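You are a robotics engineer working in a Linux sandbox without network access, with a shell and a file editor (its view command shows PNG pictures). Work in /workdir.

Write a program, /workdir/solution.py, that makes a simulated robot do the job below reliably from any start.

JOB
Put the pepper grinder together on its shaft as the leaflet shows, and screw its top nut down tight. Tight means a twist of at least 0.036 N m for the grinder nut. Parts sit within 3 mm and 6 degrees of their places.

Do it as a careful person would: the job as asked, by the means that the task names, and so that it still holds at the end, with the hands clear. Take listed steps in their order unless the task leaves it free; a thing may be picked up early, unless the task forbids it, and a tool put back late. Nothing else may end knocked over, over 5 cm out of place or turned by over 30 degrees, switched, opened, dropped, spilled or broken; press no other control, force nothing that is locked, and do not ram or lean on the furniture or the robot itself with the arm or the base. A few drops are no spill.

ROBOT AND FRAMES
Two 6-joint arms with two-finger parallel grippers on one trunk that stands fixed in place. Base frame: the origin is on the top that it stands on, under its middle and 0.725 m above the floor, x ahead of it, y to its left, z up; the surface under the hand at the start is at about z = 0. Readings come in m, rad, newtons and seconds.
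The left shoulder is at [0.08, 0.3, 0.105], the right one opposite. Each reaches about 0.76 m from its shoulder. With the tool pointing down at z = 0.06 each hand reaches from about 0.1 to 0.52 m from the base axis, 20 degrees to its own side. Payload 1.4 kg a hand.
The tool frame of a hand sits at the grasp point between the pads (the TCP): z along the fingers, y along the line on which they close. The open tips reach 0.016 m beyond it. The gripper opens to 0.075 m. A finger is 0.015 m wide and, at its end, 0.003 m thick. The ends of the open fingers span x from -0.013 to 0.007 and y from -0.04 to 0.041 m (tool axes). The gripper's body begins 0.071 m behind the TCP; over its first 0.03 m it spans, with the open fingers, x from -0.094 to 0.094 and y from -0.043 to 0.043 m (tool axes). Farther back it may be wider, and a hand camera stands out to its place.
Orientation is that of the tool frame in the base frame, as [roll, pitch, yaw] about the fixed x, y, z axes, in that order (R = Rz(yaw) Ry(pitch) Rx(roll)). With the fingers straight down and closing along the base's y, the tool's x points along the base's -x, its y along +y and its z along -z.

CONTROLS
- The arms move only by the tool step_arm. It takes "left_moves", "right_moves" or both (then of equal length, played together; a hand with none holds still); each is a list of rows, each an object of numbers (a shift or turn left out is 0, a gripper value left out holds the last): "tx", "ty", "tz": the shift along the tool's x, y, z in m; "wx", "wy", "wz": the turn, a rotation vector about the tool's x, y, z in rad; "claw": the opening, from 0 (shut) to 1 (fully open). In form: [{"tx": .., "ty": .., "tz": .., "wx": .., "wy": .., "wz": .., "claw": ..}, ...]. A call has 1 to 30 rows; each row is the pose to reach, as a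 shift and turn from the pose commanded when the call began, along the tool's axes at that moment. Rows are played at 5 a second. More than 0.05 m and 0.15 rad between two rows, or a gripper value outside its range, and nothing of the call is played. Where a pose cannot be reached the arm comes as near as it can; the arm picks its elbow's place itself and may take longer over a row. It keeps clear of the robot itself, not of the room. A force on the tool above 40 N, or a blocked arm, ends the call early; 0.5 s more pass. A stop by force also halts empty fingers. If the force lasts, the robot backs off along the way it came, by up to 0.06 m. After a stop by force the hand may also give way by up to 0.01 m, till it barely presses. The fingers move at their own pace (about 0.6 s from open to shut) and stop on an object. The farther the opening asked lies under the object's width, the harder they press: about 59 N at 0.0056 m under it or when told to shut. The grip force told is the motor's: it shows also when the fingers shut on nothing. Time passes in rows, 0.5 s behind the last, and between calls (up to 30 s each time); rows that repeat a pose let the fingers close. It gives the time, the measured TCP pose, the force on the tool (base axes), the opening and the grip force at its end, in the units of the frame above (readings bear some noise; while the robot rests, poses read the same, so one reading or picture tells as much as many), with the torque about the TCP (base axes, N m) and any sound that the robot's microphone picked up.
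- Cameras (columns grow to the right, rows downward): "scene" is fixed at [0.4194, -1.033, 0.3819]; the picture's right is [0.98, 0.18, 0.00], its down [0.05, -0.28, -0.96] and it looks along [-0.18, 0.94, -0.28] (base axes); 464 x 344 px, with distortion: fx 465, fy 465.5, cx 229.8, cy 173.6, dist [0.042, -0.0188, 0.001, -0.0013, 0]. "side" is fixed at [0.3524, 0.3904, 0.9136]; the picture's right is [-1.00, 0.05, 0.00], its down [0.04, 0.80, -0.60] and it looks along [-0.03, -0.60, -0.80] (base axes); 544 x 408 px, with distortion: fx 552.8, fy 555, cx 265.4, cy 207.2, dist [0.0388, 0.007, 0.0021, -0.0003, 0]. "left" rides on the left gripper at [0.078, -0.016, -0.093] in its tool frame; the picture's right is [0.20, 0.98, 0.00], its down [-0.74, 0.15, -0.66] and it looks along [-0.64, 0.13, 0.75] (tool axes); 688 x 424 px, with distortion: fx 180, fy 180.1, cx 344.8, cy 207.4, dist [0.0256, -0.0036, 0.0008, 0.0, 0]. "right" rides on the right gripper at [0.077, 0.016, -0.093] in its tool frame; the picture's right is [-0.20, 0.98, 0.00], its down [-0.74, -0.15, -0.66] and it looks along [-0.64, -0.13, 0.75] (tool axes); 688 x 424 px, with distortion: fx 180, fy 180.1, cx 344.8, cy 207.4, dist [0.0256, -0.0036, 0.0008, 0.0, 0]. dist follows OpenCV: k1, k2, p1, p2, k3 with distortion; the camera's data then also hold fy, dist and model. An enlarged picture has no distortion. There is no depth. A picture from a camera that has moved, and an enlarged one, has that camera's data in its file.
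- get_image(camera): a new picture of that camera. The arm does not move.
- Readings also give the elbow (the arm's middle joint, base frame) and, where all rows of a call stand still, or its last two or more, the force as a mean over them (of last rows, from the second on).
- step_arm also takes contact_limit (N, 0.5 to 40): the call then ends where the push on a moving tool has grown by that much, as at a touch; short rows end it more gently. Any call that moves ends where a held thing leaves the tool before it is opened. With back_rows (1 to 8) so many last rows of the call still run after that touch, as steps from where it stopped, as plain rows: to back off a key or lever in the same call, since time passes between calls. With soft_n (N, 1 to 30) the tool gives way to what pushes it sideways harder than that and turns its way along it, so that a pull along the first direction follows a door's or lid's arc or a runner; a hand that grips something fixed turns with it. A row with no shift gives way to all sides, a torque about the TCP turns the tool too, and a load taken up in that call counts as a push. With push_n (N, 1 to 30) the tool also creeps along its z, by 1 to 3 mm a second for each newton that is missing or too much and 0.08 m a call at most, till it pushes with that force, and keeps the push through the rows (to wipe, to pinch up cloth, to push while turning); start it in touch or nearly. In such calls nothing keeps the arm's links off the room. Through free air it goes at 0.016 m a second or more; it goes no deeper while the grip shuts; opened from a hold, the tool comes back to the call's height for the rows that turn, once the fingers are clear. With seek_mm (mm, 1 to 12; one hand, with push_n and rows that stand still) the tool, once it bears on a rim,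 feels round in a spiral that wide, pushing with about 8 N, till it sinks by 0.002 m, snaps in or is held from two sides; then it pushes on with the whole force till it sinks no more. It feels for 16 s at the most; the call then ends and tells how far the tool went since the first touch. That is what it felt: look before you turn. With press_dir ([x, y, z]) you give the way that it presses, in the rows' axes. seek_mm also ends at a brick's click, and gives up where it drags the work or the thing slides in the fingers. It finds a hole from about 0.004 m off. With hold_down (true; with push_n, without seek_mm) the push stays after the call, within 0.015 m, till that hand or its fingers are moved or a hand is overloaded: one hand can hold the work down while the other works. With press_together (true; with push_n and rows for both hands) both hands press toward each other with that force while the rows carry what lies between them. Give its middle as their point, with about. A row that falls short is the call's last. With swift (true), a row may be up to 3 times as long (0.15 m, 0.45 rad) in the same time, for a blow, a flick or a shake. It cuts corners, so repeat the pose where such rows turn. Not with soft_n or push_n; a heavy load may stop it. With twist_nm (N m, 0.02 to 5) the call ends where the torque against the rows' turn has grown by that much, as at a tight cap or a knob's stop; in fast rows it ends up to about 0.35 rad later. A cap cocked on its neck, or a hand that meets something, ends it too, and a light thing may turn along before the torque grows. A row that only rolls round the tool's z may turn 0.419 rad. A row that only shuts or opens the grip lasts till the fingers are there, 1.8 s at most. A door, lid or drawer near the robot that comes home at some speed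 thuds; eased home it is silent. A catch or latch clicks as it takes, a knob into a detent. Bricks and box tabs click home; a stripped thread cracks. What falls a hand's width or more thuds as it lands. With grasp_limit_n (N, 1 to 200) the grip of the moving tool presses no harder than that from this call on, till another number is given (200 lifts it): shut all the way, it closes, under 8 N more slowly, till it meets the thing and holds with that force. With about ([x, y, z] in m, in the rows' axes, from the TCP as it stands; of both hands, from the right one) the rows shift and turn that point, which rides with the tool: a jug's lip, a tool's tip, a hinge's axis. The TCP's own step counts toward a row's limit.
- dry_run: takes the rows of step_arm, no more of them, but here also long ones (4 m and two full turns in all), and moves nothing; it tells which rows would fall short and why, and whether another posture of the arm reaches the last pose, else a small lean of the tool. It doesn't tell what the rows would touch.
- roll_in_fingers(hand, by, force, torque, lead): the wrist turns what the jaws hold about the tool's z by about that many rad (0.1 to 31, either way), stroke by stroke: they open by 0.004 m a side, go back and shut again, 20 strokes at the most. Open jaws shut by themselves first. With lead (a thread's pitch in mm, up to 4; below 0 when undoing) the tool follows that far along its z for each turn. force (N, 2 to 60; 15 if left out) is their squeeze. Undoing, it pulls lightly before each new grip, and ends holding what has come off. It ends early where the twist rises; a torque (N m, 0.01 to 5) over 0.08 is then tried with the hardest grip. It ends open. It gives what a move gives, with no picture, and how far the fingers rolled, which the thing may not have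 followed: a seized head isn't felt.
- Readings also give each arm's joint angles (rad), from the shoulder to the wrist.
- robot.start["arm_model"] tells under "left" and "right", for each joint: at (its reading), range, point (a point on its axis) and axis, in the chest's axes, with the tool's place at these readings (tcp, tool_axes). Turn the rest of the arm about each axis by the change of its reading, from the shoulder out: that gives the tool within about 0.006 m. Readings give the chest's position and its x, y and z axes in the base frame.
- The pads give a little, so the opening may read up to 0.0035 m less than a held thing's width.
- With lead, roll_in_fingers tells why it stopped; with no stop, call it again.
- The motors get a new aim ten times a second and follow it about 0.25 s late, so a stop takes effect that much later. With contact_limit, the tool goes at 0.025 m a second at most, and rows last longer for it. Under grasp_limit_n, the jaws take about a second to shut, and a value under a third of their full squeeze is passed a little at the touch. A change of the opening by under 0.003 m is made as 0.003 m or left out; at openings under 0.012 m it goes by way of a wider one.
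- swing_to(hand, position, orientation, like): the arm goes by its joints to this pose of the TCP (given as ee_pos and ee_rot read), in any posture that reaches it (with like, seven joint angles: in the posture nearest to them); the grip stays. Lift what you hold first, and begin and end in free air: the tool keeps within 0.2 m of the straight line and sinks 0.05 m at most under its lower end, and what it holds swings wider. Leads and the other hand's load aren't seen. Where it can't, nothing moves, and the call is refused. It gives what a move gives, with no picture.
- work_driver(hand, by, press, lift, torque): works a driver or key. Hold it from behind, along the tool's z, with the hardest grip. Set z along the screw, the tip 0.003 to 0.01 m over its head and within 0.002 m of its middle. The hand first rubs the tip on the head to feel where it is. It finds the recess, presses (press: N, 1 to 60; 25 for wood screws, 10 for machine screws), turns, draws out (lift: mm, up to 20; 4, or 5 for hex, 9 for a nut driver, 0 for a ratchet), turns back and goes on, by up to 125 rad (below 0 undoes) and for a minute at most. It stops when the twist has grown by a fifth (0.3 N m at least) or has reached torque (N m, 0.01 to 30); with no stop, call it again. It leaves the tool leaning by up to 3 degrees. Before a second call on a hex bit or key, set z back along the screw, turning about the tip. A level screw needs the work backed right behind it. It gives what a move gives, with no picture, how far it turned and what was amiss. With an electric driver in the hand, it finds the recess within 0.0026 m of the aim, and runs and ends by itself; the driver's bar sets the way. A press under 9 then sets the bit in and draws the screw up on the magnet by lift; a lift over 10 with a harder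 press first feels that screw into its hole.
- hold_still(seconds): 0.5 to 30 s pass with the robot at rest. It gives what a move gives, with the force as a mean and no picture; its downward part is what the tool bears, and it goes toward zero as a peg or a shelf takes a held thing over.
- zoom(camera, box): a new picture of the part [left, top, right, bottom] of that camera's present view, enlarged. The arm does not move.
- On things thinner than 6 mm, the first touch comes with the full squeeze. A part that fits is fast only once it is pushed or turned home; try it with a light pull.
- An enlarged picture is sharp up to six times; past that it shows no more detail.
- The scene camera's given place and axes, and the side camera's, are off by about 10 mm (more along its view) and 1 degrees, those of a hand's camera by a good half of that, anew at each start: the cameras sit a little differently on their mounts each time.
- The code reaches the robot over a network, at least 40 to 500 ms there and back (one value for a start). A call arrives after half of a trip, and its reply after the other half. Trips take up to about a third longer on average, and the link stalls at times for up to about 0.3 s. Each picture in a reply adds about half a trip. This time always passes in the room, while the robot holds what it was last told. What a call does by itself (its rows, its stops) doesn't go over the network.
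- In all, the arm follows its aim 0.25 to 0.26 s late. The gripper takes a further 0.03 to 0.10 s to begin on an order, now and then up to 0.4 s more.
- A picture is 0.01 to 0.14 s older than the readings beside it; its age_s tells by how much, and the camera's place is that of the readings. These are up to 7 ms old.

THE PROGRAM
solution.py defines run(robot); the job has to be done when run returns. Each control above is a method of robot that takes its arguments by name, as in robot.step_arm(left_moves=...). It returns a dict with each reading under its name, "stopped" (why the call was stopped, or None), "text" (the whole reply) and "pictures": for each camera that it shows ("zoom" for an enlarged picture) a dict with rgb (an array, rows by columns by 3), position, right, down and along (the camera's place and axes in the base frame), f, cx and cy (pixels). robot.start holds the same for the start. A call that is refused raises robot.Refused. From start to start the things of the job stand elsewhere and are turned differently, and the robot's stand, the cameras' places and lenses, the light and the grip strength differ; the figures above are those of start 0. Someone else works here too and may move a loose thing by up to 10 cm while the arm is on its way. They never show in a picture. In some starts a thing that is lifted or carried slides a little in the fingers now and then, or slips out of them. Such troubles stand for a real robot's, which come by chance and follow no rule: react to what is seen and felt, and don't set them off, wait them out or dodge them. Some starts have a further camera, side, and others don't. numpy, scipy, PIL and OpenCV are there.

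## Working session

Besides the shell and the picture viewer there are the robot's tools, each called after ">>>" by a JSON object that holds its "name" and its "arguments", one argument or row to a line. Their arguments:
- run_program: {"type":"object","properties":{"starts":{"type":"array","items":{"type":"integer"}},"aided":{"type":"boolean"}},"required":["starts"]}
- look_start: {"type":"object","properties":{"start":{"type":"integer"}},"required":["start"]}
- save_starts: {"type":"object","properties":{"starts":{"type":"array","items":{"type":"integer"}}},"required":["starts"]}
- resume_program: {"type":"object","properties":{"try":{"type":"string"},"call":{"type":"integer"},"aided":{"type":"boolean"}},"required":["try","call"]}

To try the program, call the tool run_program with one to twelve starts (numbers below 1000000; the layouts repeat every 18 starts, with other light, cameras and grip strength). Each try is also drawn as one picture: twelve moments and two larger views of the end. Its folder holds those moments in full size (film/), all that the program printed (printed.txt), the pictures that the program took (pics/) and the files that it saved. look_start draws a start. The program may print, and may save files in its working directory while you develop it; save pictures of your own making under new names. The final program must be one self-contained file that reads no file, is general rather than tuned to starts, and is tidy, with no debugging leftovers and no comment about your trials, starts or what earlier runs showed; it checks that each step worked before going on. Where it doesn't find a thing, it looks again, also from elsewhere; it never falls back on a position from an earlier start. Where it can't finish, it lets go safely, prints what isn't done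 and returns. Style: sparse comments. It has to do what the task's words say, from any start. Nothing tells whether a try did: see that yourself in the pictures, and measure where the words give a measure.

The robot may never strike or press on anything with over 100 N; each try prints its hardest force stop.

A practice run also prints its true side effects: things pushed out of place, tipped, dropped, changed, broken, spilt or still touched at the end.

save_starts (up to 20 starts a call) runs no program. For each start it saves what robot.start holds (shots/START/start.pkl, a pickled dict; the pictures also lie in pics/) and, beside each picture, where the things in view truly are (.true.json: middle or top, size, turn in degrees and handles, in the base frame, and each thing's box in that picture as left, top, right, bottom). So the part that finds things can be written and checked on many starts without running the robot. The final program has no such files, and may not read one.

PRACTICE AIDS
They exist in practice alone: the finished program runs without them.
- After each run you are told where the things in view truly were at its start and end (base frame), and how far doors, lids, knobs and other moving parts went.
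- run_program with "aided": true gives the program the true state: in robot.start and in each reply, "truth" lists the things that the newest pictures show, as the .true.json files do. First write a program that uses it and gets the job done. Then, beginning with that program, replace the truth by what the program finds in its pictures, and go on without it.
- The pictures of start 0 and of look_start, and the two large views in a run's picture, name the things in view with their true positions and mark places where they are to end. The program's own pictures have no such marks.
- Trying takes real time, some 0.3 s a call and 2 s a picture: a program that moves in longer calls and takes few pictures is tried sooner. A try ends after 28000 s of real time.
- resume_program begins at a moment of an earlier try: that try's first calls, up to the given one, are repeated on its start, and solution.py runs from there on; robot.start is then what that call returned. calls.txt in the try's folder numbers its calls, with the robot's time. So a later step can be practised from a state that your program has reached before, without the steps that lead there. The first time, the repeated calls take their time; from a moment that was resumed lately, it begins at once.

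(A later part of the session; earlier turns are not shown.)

```bash
cd /workdir && wc -l dev/src/*.py && cat dev/src/i_job.py
```

```text
Foot is LOOSE (rubber pad 2mm, disc top z=.026). Cone grasp+in-hand fit work (run 009). lean>45 hides the disc from the camera.
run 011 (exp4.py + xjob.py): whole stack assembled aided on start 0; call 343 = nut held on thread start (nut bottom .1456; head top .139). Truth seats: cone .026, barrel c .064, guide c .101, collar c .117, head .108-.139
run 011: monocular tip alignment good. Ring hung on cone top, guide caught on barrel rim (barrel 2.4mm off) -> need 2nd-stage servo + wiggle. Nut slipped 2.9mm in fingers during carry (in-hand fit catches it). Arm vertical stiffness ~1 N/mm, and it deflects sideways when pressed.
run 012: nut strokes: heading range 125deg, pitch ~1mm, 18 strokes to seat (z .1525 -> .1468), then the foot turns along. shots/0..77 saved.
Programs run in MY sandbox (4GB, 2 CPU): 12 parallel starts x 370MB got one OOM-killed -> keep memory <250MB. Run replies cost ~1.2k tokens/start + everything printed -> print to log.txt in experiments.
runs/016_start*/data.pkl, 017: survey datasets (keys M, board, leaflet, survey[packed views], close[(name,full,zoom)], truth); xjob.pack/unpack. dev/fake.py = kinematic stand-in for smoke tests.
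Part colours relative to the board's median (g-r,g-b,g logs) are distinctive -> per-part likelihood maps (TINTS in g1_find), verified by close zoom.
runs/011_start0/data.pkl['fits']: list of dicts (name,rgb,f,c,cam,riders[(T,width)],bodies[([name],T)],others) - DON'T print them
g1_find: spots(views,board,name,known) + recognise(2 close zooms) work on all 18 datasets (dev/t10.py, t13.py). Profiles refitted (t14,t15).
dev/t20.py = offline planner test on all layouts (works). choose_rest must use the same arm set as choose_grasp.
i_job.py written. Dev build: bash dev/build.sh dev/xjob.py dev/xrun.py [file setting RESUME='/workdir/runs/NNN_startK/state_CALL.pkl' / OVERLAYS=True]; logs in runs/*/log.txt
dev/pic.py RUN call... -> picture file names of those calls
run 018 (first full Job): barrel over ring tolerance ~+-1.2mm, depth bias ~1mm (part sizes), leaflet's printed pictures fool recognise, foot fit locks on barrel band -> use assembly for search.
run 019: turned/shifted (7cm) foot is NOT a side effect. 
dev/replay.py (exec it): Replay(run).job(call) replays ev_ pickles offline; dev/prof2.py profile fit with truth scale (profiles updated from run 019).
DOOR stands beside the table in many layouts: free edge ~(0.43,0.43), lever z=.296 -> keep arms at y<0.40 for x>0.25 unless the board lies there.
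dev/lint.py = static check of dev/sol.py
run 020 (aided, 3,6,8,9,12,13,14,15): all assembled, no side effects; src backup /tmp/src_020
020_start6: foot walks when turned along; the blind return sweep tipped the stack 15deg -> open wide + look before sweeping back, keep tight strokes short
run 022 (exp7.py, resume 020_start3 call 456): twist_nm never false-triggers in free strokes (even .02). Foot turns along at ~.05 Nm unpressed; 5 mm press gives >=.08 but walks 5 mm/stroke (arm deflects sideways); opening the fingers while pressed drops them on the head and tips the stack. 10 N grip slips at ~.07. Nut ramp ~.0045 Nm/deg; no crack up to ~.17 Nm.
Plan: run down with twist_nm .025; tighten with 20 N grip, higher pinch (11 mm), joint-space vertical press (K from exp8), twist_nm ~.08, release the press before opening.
  103 dev/src/a_base.py
  154 dev/src/b_shapes.py
   61 dev/src/c_parts.py
  233 dev/src/d_vision.py
  226 dev/src/e_arm.py
   95 dev/src/f_space.py
   61 dev/src/g0_board.py
  112 dev/src/g1_find.py
  390 dev/src/g_scene.py
  164 dev/src/h_plan.py
  391 dev/src/i_job.py
 1990 total


# The heights at which a part on its way down has to find an opening (the first is the shaft's tip), as lifts above its seat.
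GATES = {name: [height - SEAT[name] for height in heights] for name, heights in dict(
    cone=(0.136,), ring=(0.136, 0.033), barrel=(0.136, 0.031, SEAT["barrel"]), guide=(0.136, 0.0893),
    collar=(0.136,), head=(0.136, 0.12, 0.1118), nut=(0.136,)).items()}
PECKS = np.array([(0, 0), (0, 0), (-1.2, 0), (1.2, 0), (0, 0), (0, 1.2), (0, -1.2), (-2.4, 0), (2.4, 0)]) * MM
THREAD_START = 0.0062
NUT_OPENING = 0.028
TIGHTENING = 3.0
CARRY_GRIP, TURN_GRIP, FIRM_GRIP = 35, 10, 13


class Job:
    """Does, step by step, whatever is due by what has been seen."""

    def __init__(self, robot):
        self.scene = Scene(robot)
        self.planners = {name: Planner(self.scene, name) for name in ORDER}
        self.todo = list(ORDER)
        self.overlooked = []
        self.gripped = 0.0
        self.tightened = 0.0
        self.upset = False

    @property
    def arm(self):
        return self.scene.arm

    def step(self):
        scene, name = self.scene, self.todo[0]
        lost = [n for n in scene.missing() if n in ("foot", name) or n not in self.overlooked]
        if self.upset:
            self.recover()
        elif lost:
            self.overlooked.append(lost[0])
            scene.find(lost[0], thorough=lost[0] in ("foot", name))
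        elif self.arm.load:
            self.place(name)
        elif name in scene.loose:
            self.pick(name, scene.loose[name], self.planners[name].choose_grasp)
            self.move(shifted(self.arm.tool, 0.04 * UP))
            scene.see_load()
        elif name == "nut":
            self.screw()
        else:
            self.check(name)

    def may_move(self, T):
        return self.scene.space(self.arm, without=self.todo[0]).allows(self.arm.line(T))

    def move(self, T, speed=0.015, exact=False):
        if not self.may_move(T):
            raise Trouble("the hand has no room to move")
        if self.arm.move(T, speed, rest=1):
            raise Trouble("the arm was stopped")
        if exact:
            self.arm.settle(T)
        self.feel_load()

    def feel_load(self):
        if self.arm.load and self.arm.width < self.gripped - 0.005:
            raise Trouble("the part has slipped out of the fingers")

    # --- taking and setting down

    def choose(self, name, chooser):
        """The grip that the chooser likes, with the working arm if that will do, else with either."""
        scene = self.scene
        score, arm, grip = chooser([scene.arm])
        if score < FAIR:
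            scene.use(scene.other(scene.arm))
            scene.park()
            score, arm, grip = chooser(scene.arms)
        if score <= 0:
            if name in scene.loose:
                scene.forget(name, scene.loose[name].at)
            raise Trouble(f"there is no way to grip the {name}")
        scene.use(arm)
        return grip

    def track(self, name, part, doubt):
        """Measures a part's pose from where the hand is; forgets the part if it is gone."""
        scene, seen = self.scene, part.copy()
        view = scene.picture(around(part, 0.008))
        if follow(view, seen, spread(doubt, doubt, doubt / 2, [1.5 * DEG] * 3), scene.standing(name)) < 0.35:
            if name in scene.loose:
                scene.forget(name, part.at)
            raise Trouble(f"the {name} is not where it was")
        part.T = seen.T

    def reach_for(self, name, part, grip, width):
        """Brings the open fingers round a part, looking at it on the way."""
        scene, arm = self.scene, self.arm
        arm.set_claw(width)
        scene.travel(backed(part.T @ grip, standoff(name)))
        scene.look()
        self.track(name, part, 0.003)
        self.move(part.T @ grip, 0.012)
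        self.track(name, part, 0.0015)
        if not self.may_move(part.T @ grip):
            raise Trouble("the hand has no room to move")
        arm.settle(part.T @ grip)

    def close_on(self, name, force):
        arm = self.arm
        arm.set_claw(0, grasp_limit_n=force)
        if abs(arm.width - 2 * SHAPES[name].radius + 0.002) > 0.004:
            raise Trouble(f"the fingers have not closed on the {name}")
        self.gripped = arm.width

    def pick(self, name, part, chooser):
        grip = self.choose(name, chooser)
        self.reach_for(name, part, grip, opening(name))
        self.close_on(name, CARRY_GRIP)
        self.arm.load = Estimate(inv(self.arm.tool) @ part.T, None, part.shape)
        self.scene.loose.pop(name, None)
        self.scene.stack.pop(name, None)

    def let_go(self, name):
        """Opens the fingers and draws them back."""
        arm = self.arm
        arm.set_claw(opening(name))
        arm.load = None
        arm.play([arm.q], rest=1)
        far = standoff(name) + 0.005
        ways = [shifted(backed(arm.tool, far * k), far * (1 - k) * UP) for k in (1, 0.5, 0)]
        arm.move(next(filter(self.may_move, ways), ways[0]), 0.015, rest=1)

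    def set_down(self, name):
        scene, arm = self.scene, self.arm
        rest = self.planners[name].choose_rest(arm)
        if rest is None:
            raise Trouble(f"there is no place to set the {name} down")
        scene.travel(shifted(rest, 0.035 * UP) @ inv(arm.load.T))
        scene.look()
        scene.see_load()
        held = arm.held
        self.move(shifted(arm.tool, np.r_[rest[:2, 3], BOARD_TOP + depth_of(held.shape, held.axis)] - held.at), 0.008, True)
        scene.forget(name, arm.held.at)
        self.let_go(name)

    # --- threading on the shaft

    def place(self, name):
        score, grip, slide = self.planners[name].choose_mount(self.arm)
        if score < 0.03:
            return self.set_down(name)
        self.scene.travel(self.scene.seat(name, GATES[name][0] + 0.022) @ grip)
        self.feel_load()
        self.scene.look()
        self.watch()
        self.lower(name, slide)

    def aim(self, name, lift, aside=0.0):
        """The tool pose, with the present heading, that holds the part's underside so high above its seat."""
        held, under = self.arm.held, -SHAPES[name].height / 2 * UP
        R = held.T[:3, :3]
        if angle(held.axis, UP) > DEG:
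            R = turn_between(held.axis, UP) @ R
        return pose(R, apply(self.scene.seat(name, lift), under) + aside - R @ under) @ inv(self.arm.load.T)

    def steer(self, name, lift, aside=0.0):
        for k in range(6):
            T = self.aim(name, lift, aside)
            if np.abs(offset(T, self.arm.tool) / ([0.4 * MM, 0.4 * MM, 0.8 * MM] + [DEG] * 3)).max() < 1:
                break
            self.move(T, 0.01)

    def lift(self, name):
        return self.arm.held.at[2] - self.scene.seat(name)[2, 3]

    def watch(self):
        """Measures the held part and the foot from one posture."""
        if not self.scene.see_foot(self.scene.see_load()):
            self.lose_foot()

    def lose_foot(self):
        self.scene.forget("foot", self.scene.foot.at * [1, 1, 0])
        raise Trouble("the foot is not where it was")

    def line_up(self, name, lift, aside):
        for _ in range(3):
            if angle(self.arm.held.axis, UP) > 8 * DEG and lift < min(GATES[name][0], 0.03):
                raise Trouble(f"the {name} has swung in the fingers")
            self.steer(name, lift, aside)
            self.watch()
            if np.linalg.norm(offset(self.arm.tool, self.aim(name, lift, aside))[:3]) < 1.5 * MM:
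                return self.steer(name, lift, aside)

    def pass_gate(self, name, gate, slide):
        """Lowers the part through an opening; where it catches, lifts it and tries a little to the side."""
        scene, arm, low = self.scene, self.arm, max(gate - 0.0045, slide)
        enough = gate - 1.4 * MM if name == "nut" else low + 2 * MM
        over_ring = name == "barrel" and gate == GATES[name][1]
        for peck in PECKS[:3 if name == "guide" and gate < GATES[name][0] else None]:
            ahead = unit(arm.camera().axis * [1, 1, 0])
            aside = peck[0] * ahead + peck[1] * np.cross(UP, ahead)
            if over_ring:
                aside += (scene.mounted()["ring"].at - scene.foot.at) * [1, 1, 0]
            self.line_up(name, gate + 0.002, aside)
            self.move(self.aim(name, low, aside), 0.002)
            if self.lift(name) > enough - 0.8 * MM:
                self.watch()
            if self.lift(name) < enough:
                return
            self.move(shifted(arm.tool, (gate + 0.004 - low) * UP), 0.004)
        raise Trouble(f"the {name} does not go down")

    def lower(self, name, slide):
        """Takes the held part down the shaft and lets it go there."""
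        scene, arm = self.scene, self.arm
        for gate in GATES[name]:
            if gate < self.lift(name) + 0.002:
                self.pass_gate(name, gate, slide)
        if name == "nut":
            self.orbit(arm.tool, arm.held.at, -1, 0.002)
        else:
            self.move(self.aim(name, slide), 0.01)
            self.steer(name, slide)
        self.feel_load()
        scene.stack[name] = seated(name, THREAD_START * (name == "nut"))
        self.let_go(name)

    def measure(self, name):
        """How far a part on the shaft is above its seat, beside it and aslant."""
        scene, lifts = self.scene, [0] + [gate for gate in GATES[name] if 0 < gate < 0.045]
        middle = Estimate(scene.seat(name, max(lifts) / 2), None, SHAPES[name])
        there, seen = np.linalg.norm(self.arm.tool[:3, 3] - middle.at) < 0.12, False
        for attempt in range(3):
            if attempt or not there:
                scene.approach(middle.at, middle.shape.bound, [self.arm.camera().at], 0.4)
            scene.look()
            view = scene.picture(around(middle, 0.006 + max(lifts) / 2))
            seen = scene.see_foot(view, name)
            if not seen:
                continue
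            parts = [Estimate(scene.seat(name, lift), None, middle.shape) for lift in lifts]
            shares = [follow(view, part, spread(0.0015, 0.0015, 0.003, [3 * DEG] * 3), scene.standing(name)) for part in parts]
            if max(shares) > 0.42:
                part = parts[np.argmax(shares)]
                scene.stack[name] = inv(scene.foot.T) @ pose(turn_between(UP, part.axis), part.at)
                off = part.at - scene.seat(name)[:3, 3]
                return off[2], np.linalg.norm(off[:2]), angle(part.axis, UP)
        if not seen:
            self.lose_foot()
        scene.forget(name, scene.foot.at * [1, 1, 0])
        raise Trouble(f"the {name} is not on the shaft")

    def check(self, name):
        """Ticks off a part that sits at its place; else takes it again and seats it."""
        scene, planner = self.scene, self.planners[name]
        above, beside, aslant = self.measure(name)
        if above < 2 * MM and aslant < 4 * DEG and (name != "barrel" or beside < (1.6 + 0.4 * planner.setbacks) * MM):
            play = scene.stack[name][:3, 3] * [0.7, 0.7, 0] * (name in ("ring", "barrel"))
            scene.stack[name] = shifted(seated(name), play)
            self.todo.remove(name)
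            return
        planner.setbacks += 1
        if name == "guide" and planner.setbacks % 2 and above < 0.015:
            self.todo.insert(0, "barrel")
        self.reseat(self.todo[0])

    def reseat(self, name):
        planner = self.planners[name]
        self.pick(name, self.scene.mounted()[name], planner.choose_regrip)
        self.move(shifted(self.arm.tool, 0.003 * UP))
        self.lower(name, planner.rate_mounts(self.arm, inv(self.arm.load.T)[None])[1][0])

    # --- the nut

    def orbit(self, T, centre, sense, press=0.0):
        """Turns from this tool pose about the upright through centre, as far as the arm can. Returns the angle."""
        arm, turns = self.arm, np.arange(1, 30) * 0.1
        path = pose(about(2, sense * turns), centre) @ pose(p=-centre) @ T
        score = rate(self.scene.space(arm, NUT_OPENING, without="nut"), path[None])
        good = np.flatnonzero(score[:np.argmin(np.r_[score > 0.05, False])] > 0.4)
        count = good[-1] + 1 if len(good) else 0
        if count and arm.play(arm.joints_for(shifted(path[:count], -press * UP)), rest=1):
            raise Trouble("the arm was stopped at the nut")
        return 0.1 * count

    def screw(self):
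        """Ticks off the nut if it is down and tight; else sets it straight or runs it down."""
        above, _, aslant = self.measure("nut")
        if self.tightened > TIGHTENING and above < 2 * MM:
            self.todo.remove("nut")
        elif above > THREAD_START + 2 * MM or above > THREAD_START - MM and aslant > 6 * DEG:
            self.planners["nut"].setbacks += 1
            self.reseat("nut")
        else:
            self.run_down()

    def run_down(self):
        """Turns the nut, stroke by stroke, till it sinks no more; then on, pressing the foot against the board."""
        nut = self.scene.mounted()["nut"]
        nut.T = pose(p=nut.at)
        grip = self.choose("nut", self.planners["nut"].choose_regrip)
        arm, lean = self.arm, angle(grip[:3, 2], -UP)
        self.reach_for("nut", nut, grip, NUT_OPENING)
        gaps, turned = [], 0.0

        def square():
            closing = arm.tool[:3, 1]
            return pose(p=nut.at) @ holds("nut", np.arctan2(-closing[0], closing[1]), lean)

        while True:
            self.orbit(square(), nut.at, 1)
            gap = self.see_nut(nut)
            before = [old for at, old in gaps if at < turned - 6]
            stalled = bool(before) and before[-1] - gap < 0.4 * MM
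            gaps.append((turned, gap))
            if stalled and gap > 1.5 * MM or turned > 80:
                raise Trouble("the nut does not run down its thread")
            firm = stalled or self.tightened > 0
            arm.settle(square(), 0.7 * MM, 2)
            self.close_on("nut", FIRM_GRIP if firm else TURN_GRIP)
            press = 0.0045 if firm else min(0.0018 + 0.0007 * self.planners["nut"].setbacks, 0.004)
            stroke = self.orbit(arm.tool, nut.at, -1, press)
            arm.set_claw(NUT_OPENING)
            if stroke < 0.3:
                raise Trouble("the arm has no room to turn the nut")
            turned += stroke
            self.tightened += stroke * firm
            if self.tightened > TIGHTENING:
                break
        self.move(square())
        self.let_go("nut")

    def see_nut(self, nut):
        """Follows the nut and the stack under it. Returns the nut's height above its seat on the head."""
        scene, head = self.scene, self.scene.mounted()["head"]
        view = scene.picture(np.r_[around(nut, 0.008), around(head, 0.002)])
        before = nut.at
        if follow(view, nut, spread(0.003, 0.003, 0.001, [0.5 * DEG] * 3), [head]) < 0.35:
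            raise Trouble("the nut is not where it was")
        nut.T = pose(p=nut.at)
        scene.foot.T = pose(p=[*nut.at[:2], scene.foot.at[2]])
        head = scene.mounted()["head"]
        follow(view, head, spread([0.001] * 3, [DEG] * 3), [nut])
        scene.stack["nut"] = inv(scene.foot.T) @ nut.T
        return nut.at[2] - head.at[2] - (seated("nut") - seated("head"))[2, 3]

    # --- setbacks and the end

    def recover(self):
        """Frees the hand, unless it holds a part in the open."""
        scene, arm, name = self.scene, self.arm, self.todo[0]
        self.upset = False
        arm.play([arm.q], rest=2)
        pinch = apply(arm.tool, PINCH)
        axis = scene.last_seen.get("foot", np.zeros(3)) if scene.foot is None else scene.foot.at
        at_shaft = np.linalg.norm((pinch - axis)[:2]) < 0.02
        if arm.load:
            threaded = at_shaft and arm.held.at[2] - arm.load.shape.height / 2 < BOARD_TOP + SHAFT.height - MM
            if arm.width > self.gripped - 0.005 and not threaded:
                return
            if at_shaft:
                scene.stack[name] = seated(name)
            else:
                scene.forget(name, pinch * [1, 1, 0])
        if arm.load or at_shaft or pinch[2] < 0.065:
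            self.let_go(name)

    def finish(self):
        """Sets down what is still held and takes the hand away."""
        if self.upset:
            self.recover()
        if self.arm.load:
            self.set_down(self.todo[0])
        self.arm.set_claw(OPENING)
        self.scene.park()


def run(robot):
    job = Job(robot)
    try:
        job.scene.begin()
        for _ in range(200):
            if not job.todo or job.planners[job.todo[0]].setbacks > 9:
                break
            try:
                job.step()
            except (Trouble, robot.Refused) as trouble:
                print(f"Setback: {trouble}")
                job.planners[job.todo[0]].setbacks += 1
                job.upset = True
        job.finish()
    except (Trouble, robot.Refused) as trouble:
        print(f"Stopped: {trouble}")
    print("Not done: " + ", ".join(job.todo) if job.todo else "The grinder is put together and its nut is tight.")
```

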